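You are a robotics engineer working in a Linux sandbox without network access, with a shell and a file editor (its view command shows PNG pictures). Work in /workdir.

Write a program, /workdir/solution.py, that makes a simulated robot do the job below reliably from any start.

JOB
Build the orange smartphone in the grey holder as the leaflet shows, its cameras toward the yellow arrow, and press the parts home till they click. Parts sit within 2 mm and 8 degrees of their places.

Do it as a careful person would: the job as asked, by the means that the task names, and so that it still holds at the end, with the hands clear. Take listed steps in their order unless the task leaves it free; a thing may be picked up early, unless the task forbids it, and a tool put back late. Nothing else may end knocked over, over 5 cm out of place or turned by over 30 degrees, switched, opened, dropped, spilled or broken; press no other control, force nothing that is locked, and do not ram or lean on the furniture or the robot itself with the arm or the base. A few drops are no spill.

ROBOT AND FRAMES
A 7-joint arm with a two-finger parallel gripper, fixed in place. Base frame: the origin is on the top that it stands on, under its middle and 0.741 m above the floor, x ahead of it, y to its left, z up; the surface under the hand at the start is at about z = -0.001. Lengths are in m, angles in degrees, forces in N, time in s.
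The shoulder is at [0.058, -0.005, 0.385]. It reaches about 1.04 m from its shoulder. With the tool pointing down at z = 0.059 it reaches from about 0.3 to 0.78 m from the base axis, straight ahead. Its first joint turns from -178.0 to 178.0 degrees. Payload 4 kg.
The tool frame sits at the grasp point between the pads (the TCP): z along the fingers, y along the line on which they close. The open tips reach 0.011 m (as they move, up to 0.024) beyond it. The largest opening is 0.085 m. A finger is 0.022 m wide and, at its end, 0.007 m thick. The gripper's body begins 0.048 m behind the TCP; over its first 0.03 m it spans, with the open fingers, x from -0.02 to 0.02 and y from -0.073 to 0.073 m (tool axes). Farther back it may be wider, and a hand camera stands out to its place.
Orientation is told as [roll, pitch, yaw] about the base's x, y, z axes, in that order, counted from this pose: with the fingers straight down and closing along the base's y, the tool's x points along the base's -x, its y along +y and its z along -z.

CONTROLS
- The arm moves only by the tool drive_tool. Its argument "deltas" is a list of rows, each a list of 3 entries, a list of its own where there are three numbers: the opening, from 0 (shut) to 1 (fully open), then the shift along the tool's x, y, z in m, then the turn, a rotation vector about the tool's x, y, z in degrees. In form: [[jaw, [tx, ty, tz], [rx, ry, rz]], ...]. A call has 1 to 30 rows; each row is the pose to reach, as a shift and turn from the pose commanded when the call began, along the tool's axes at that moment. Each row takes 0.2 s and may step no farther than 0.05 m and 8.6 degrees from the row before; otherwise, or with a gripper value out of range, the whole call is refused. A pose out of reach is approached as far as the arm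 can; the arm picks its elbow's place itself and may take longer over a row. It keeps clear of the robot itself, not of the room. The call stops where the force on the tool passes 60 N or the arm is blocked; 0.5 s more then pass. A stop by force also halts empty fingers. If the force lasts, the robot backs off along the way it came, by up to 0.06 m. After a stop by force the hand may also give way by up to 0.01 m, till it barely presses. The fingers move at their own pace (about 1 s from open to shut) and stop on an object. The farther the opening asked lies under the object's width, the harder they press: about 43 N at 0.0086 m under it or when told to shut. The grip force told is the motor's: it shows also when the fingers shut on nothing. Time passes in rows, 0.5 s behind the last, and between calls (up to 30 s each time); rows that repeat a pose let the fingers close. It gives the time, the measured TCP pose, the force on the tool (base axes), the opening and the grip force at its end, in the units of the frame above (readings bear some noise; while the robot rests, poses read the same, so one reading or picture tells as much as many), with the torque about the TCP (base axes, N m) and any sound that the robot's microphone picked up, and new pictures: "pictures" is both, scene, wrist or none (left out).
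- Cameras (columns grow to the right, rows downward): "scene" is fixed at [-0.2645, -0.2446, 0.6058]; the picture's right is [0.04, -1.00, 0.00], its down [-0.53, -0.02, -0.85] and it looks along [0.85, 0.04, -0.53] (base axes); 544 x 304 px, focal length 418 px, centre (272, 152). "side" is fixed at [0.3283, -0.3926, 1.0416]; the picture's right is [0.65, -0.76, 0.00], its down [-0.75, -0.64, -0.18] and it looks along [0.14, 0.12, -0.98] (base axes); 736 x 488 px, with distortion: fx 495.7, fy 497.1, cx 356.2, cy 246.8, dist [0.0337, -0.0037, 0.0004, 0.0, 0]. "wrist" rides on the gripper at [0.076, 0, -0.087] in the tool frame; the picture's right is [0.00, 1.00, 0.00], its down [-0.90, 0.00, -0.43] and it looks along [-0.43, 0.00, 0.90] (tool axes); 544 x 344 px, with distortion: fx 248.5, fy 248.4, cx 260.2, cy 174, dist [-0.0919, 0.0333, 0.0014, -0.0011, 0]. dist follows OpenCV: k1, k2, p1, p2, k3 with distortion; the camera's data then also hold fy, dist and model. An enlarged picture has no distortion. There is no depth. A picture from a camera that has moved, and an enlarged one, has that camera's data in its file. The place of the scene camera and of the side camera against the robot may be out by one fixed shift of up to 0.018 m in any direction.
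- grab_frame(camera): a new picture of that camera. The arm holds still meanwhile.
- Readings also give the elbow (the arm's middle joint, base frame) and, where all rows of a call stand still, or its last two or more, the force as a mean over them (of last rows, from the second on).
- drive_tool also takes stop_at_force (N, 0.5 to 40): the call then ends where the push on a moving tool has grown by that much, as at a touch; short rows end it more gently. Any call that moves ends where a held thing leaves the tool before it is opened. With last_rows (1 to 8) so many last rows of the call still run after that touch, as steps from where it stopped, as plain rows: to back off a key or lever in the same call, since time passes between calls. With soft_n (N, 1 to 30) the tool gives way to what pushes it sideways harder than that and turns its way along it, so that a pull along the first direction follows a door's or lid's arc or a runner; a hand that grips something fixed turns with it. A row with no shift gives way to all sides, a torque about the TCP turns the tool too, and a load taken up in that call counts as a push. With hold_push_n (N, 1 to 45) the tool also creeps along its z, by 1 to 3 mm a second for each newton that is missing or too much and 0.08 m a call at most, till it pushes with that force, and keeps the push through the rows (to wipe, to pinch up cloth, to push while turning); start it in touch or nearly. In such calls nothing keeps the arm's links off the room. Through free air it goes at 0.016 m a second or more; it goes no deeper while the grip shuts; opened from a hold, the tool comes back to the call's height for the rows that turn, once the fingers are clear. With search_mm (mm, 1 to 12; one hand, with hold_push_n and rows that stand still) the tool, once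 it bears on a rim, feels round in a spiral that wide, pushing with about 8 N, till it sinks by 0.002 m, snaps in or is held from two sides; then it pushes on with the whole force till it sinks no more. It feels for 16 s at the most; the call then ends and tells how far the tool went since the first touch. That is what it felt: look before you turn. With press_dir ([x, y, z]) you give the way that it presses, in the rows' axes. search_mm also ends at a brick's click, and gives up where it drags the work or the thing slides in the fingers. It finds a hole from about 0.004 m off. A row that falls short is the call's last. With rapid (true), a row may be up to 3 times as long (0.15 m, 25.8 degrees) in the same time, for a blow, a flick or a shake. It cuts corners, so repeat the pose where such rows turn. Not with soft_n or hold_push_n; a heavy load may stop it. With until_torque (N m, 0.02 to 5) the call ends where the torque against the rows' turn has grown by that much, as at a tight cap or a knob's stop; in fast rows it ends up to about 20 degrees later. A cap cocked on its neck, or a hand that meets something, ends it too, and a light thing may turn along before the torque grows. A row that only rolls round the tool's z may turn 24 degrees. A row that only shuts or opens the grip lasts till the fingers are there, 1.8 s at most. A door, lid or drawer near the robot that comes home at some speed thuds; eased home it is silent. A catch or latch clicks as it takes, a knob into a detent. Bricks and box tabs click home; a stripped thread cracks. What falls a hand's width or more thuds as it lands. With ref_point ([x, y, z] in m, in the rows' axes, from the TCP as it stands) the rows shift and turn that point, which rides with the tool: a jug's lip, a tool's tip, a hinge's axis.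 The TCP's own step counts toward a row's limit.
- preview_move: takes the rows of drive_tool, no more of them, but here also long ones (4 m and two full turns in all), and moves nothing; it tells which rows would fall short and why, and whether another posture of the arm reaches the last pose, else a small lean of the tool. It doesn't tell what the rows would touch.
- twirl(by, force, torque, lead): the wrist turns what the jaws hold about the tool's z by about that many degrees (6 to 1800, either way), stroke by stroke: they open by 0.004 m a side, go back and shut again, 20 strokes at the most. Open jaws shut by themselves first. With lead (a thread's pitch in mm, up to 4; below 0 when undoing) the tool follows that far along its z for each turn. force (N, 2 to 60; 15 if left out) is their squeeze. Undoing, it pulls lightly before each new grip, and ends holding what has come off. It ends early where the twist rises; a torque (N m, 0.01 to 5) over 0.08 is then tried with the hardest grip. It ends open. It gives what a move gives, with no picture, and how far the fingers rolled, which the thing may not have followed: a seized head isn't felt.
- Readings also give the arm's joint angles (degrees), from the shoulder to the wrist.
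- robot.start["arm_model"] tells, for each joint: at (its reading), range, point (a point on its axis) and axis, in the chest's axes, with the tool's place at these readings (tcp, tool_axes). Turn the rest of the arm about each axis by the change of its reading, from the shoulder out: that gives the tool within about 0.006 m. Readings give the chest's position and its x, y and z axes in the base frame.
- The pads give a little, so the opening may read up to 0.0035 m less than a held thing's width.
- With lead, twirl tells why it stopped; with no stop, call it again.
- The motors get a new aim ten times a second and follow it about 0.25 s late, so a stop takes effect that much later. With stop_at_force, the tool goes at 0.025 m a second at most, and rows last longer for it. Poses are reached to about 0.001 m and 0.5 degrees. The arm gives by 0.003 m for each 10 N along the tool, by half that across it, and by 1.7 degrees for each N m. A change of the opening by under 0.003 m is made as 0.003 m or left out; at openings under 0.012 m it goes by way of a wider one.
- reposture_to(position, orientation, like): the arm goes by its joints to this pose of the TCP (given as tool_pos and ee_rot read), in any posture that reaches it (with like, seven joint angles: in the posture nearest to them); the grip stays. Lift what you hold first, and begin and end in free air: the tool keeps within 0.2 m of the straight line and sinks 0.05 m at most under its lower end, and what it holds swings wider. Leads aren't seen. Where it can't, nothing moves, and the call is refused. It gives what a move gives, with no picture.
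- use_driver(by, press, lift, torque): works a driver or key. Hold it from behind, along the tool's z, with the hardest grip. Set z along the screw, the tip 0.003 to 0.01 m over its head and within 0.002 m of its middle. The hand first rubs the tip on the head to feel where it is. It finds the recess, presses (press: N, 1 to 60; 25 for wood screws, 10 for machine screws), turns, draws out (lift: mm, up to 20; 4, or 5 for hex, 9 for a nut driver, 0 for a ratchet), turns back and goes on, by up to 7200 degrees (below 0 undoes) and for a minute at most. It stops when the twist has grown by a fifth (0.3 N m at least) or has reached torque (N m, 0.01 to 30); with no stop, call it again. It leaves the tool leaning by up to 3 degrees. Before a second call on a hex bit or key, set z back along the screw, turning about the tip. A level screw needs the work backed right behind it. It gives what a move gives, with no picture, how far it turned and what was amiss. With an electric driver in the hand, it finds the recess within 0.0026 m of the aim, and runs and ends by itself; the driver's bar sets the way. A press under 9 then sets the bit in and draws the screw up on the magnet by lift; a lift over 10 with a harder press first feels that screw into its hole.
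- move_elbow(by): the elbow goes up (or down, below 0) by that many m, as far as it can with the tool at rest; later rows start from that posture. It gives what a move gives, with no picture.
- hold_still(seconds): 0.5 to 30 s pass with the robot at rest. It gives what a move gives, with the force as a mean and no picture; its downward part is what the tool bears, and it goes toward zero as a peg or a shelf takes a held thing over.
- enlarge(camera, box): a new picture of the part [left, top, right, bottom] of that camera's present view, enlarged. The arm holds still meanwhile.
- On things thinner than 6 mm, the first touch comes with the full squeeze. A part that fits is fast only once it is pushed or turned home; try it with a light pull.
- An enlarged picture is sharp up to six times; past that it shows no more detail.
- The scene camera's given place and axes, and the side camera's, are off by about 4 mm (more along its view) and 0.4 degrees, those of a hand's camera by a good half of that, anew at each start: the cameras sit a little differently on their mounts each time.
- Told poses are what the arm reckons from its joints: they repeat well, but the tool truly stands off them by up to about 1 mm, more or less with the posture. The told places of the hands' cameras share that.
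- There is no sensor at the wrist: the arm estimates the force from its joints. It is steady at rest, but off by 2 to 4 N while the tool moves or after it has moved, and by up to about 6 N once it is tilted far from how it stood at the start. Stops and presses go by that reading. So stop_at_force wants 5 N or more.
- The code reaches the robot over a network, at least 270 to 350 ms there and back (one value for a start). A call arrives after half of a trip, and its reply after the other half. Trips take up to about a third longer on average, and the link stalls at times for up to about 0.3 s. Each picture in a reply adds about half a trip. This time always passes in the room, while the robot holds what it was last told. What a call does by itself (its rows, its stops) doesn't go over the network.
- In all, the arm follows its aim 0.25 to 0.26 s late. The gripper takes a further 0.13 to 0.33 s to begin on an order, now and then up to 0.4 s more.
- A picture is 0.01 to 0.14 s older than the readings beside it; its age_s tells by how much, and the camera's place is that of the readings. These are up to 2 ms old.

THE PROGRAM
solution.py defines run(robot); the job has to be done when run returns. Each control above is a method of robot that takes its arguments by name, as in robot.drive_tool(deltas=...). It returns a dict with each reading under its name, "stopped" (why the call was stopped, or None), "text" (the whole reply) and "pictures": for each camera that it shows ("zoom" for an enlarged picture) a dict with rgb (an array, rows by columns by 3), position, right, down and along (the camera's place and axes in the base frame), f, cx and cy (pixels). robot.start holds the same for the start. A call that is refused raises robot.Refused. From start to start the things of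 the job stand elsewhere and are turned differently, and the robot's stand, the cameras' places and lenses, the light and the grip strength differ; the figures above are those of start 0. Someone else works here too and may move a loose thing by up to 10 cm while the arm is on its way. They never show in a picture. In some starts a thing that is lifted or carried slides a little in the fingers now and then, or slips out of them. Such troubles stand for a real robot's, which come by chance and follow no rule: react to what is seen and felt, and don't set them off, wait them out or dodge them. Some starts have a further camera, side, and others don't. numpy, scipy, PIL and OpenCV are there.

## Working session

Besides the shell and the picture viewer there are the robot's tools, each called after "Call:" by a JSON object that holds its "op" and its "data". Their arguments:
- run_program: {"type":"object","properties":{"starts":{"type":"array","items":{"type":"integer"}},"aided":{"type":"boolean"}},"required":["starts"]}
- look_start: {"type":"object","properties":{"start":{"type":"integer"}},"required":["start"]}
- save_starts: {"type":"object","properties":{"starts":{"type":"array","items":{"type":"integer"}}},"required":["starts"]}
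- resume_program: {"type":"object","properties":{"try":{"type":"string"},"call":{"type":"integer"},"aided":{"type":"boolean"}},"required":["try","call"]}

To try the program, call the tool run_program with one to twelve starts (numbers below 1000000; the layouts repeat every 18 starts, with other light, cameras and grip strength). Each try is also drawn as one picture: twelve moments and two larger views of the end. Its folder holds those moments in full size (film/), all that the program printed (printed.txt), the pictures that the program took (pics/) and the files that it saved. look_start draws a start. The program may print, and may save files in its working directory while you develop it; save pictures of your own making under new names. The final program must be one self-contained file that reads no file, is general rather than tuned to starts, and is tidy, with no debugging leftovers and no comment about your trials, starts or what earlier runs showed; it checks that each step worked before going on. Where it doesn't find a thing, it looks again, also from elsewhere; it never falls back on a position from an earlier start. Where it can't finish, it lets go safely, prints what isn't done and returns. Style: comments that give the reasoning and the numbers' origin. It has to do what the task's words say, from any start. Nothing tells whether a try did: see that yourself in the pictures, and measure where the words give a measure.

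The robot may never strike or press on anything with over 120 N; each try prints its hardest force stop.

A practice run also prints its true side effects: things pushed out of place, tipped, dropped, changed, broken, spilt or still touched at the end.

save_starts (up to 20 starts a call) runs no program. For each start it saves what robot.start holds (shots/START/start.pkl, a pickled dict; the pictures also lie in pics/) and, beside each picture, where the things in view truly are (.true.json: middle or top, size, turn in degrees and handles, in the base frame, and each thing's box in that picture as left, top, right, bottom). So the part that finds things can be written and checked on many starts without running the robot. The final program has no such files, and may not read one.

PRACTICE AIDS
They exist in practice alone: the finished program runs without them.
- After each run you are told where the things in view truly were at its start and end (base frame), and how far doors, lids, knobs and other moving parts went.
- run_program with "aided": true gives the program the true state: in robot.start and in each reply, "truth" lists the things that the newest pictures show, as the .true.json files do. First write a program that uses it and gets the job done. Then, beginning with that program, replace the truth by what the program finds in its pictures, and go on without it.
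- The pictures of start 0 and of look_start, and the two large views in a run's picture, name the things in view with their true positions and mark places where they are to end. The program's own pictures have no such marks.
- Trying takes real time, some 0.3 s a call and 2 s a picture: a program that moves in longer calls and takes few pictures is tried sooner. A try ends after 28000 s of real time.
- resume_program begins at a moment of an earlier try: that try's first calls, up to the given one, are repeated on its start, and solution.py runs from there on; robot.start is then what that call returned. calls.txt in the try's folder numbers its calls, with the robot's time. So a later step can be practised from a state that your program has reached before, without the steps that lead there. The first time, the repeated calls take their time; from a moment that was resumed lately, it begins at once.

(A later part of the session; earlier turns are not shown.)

View /tmp/slips.png

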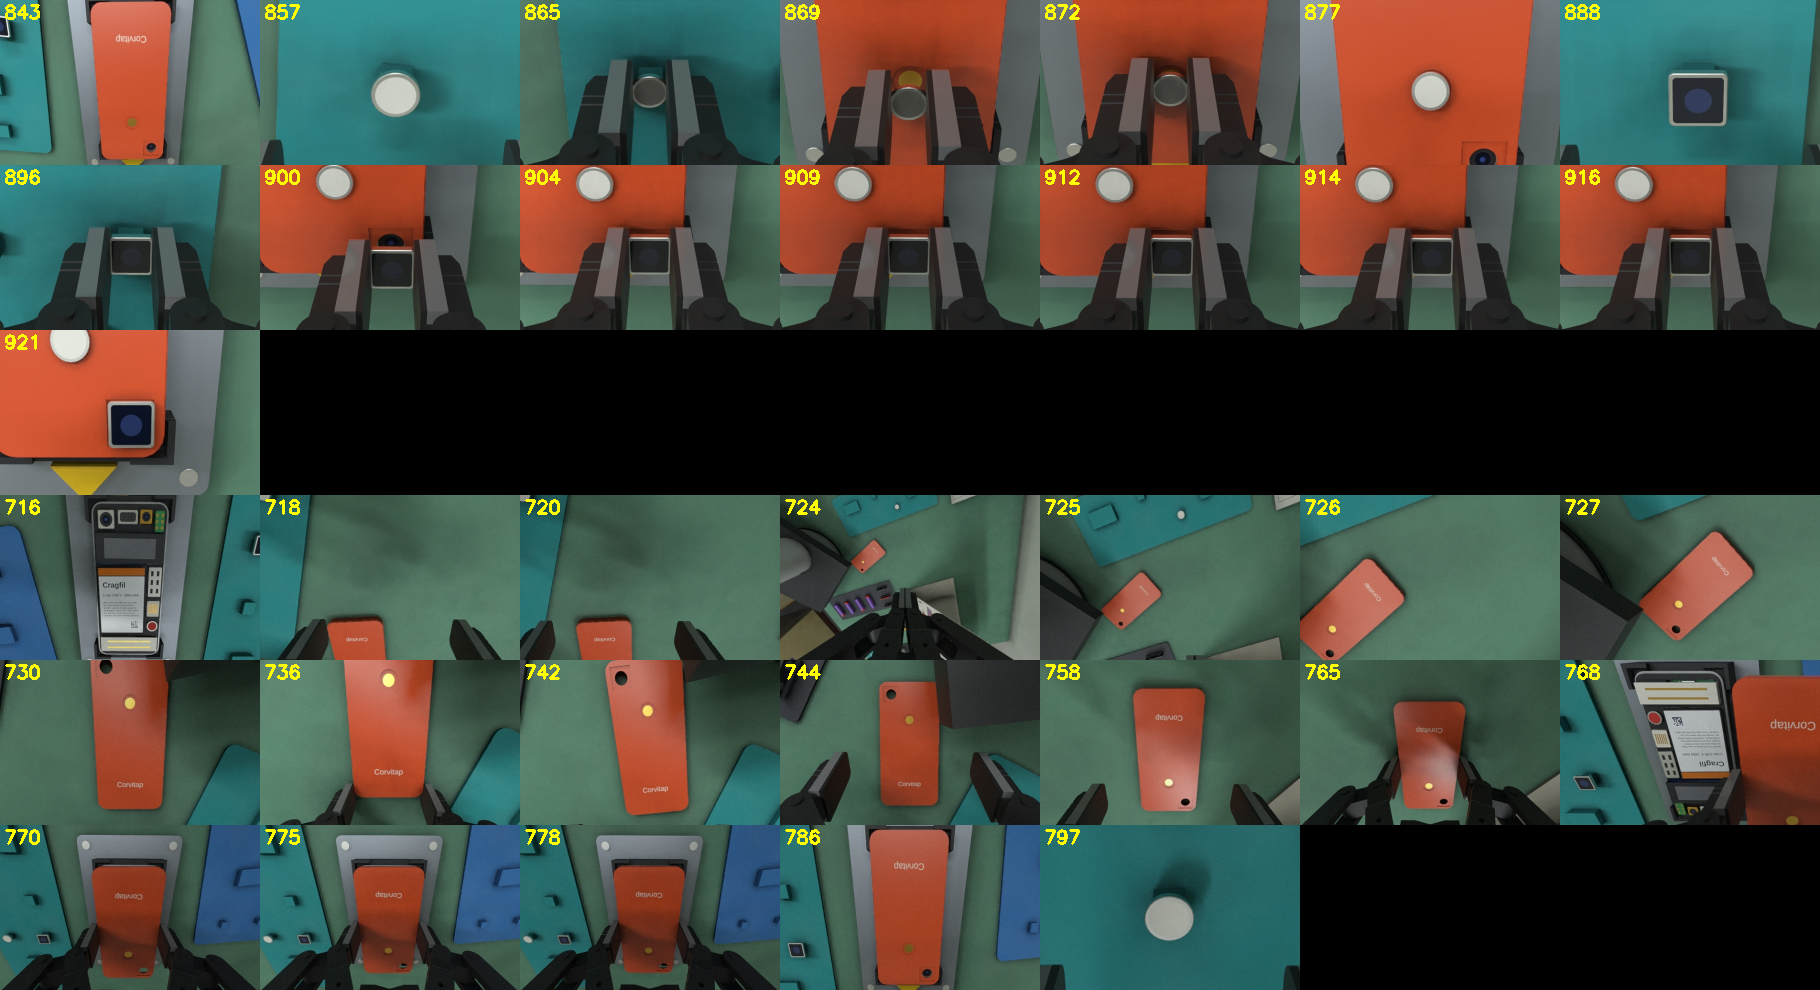

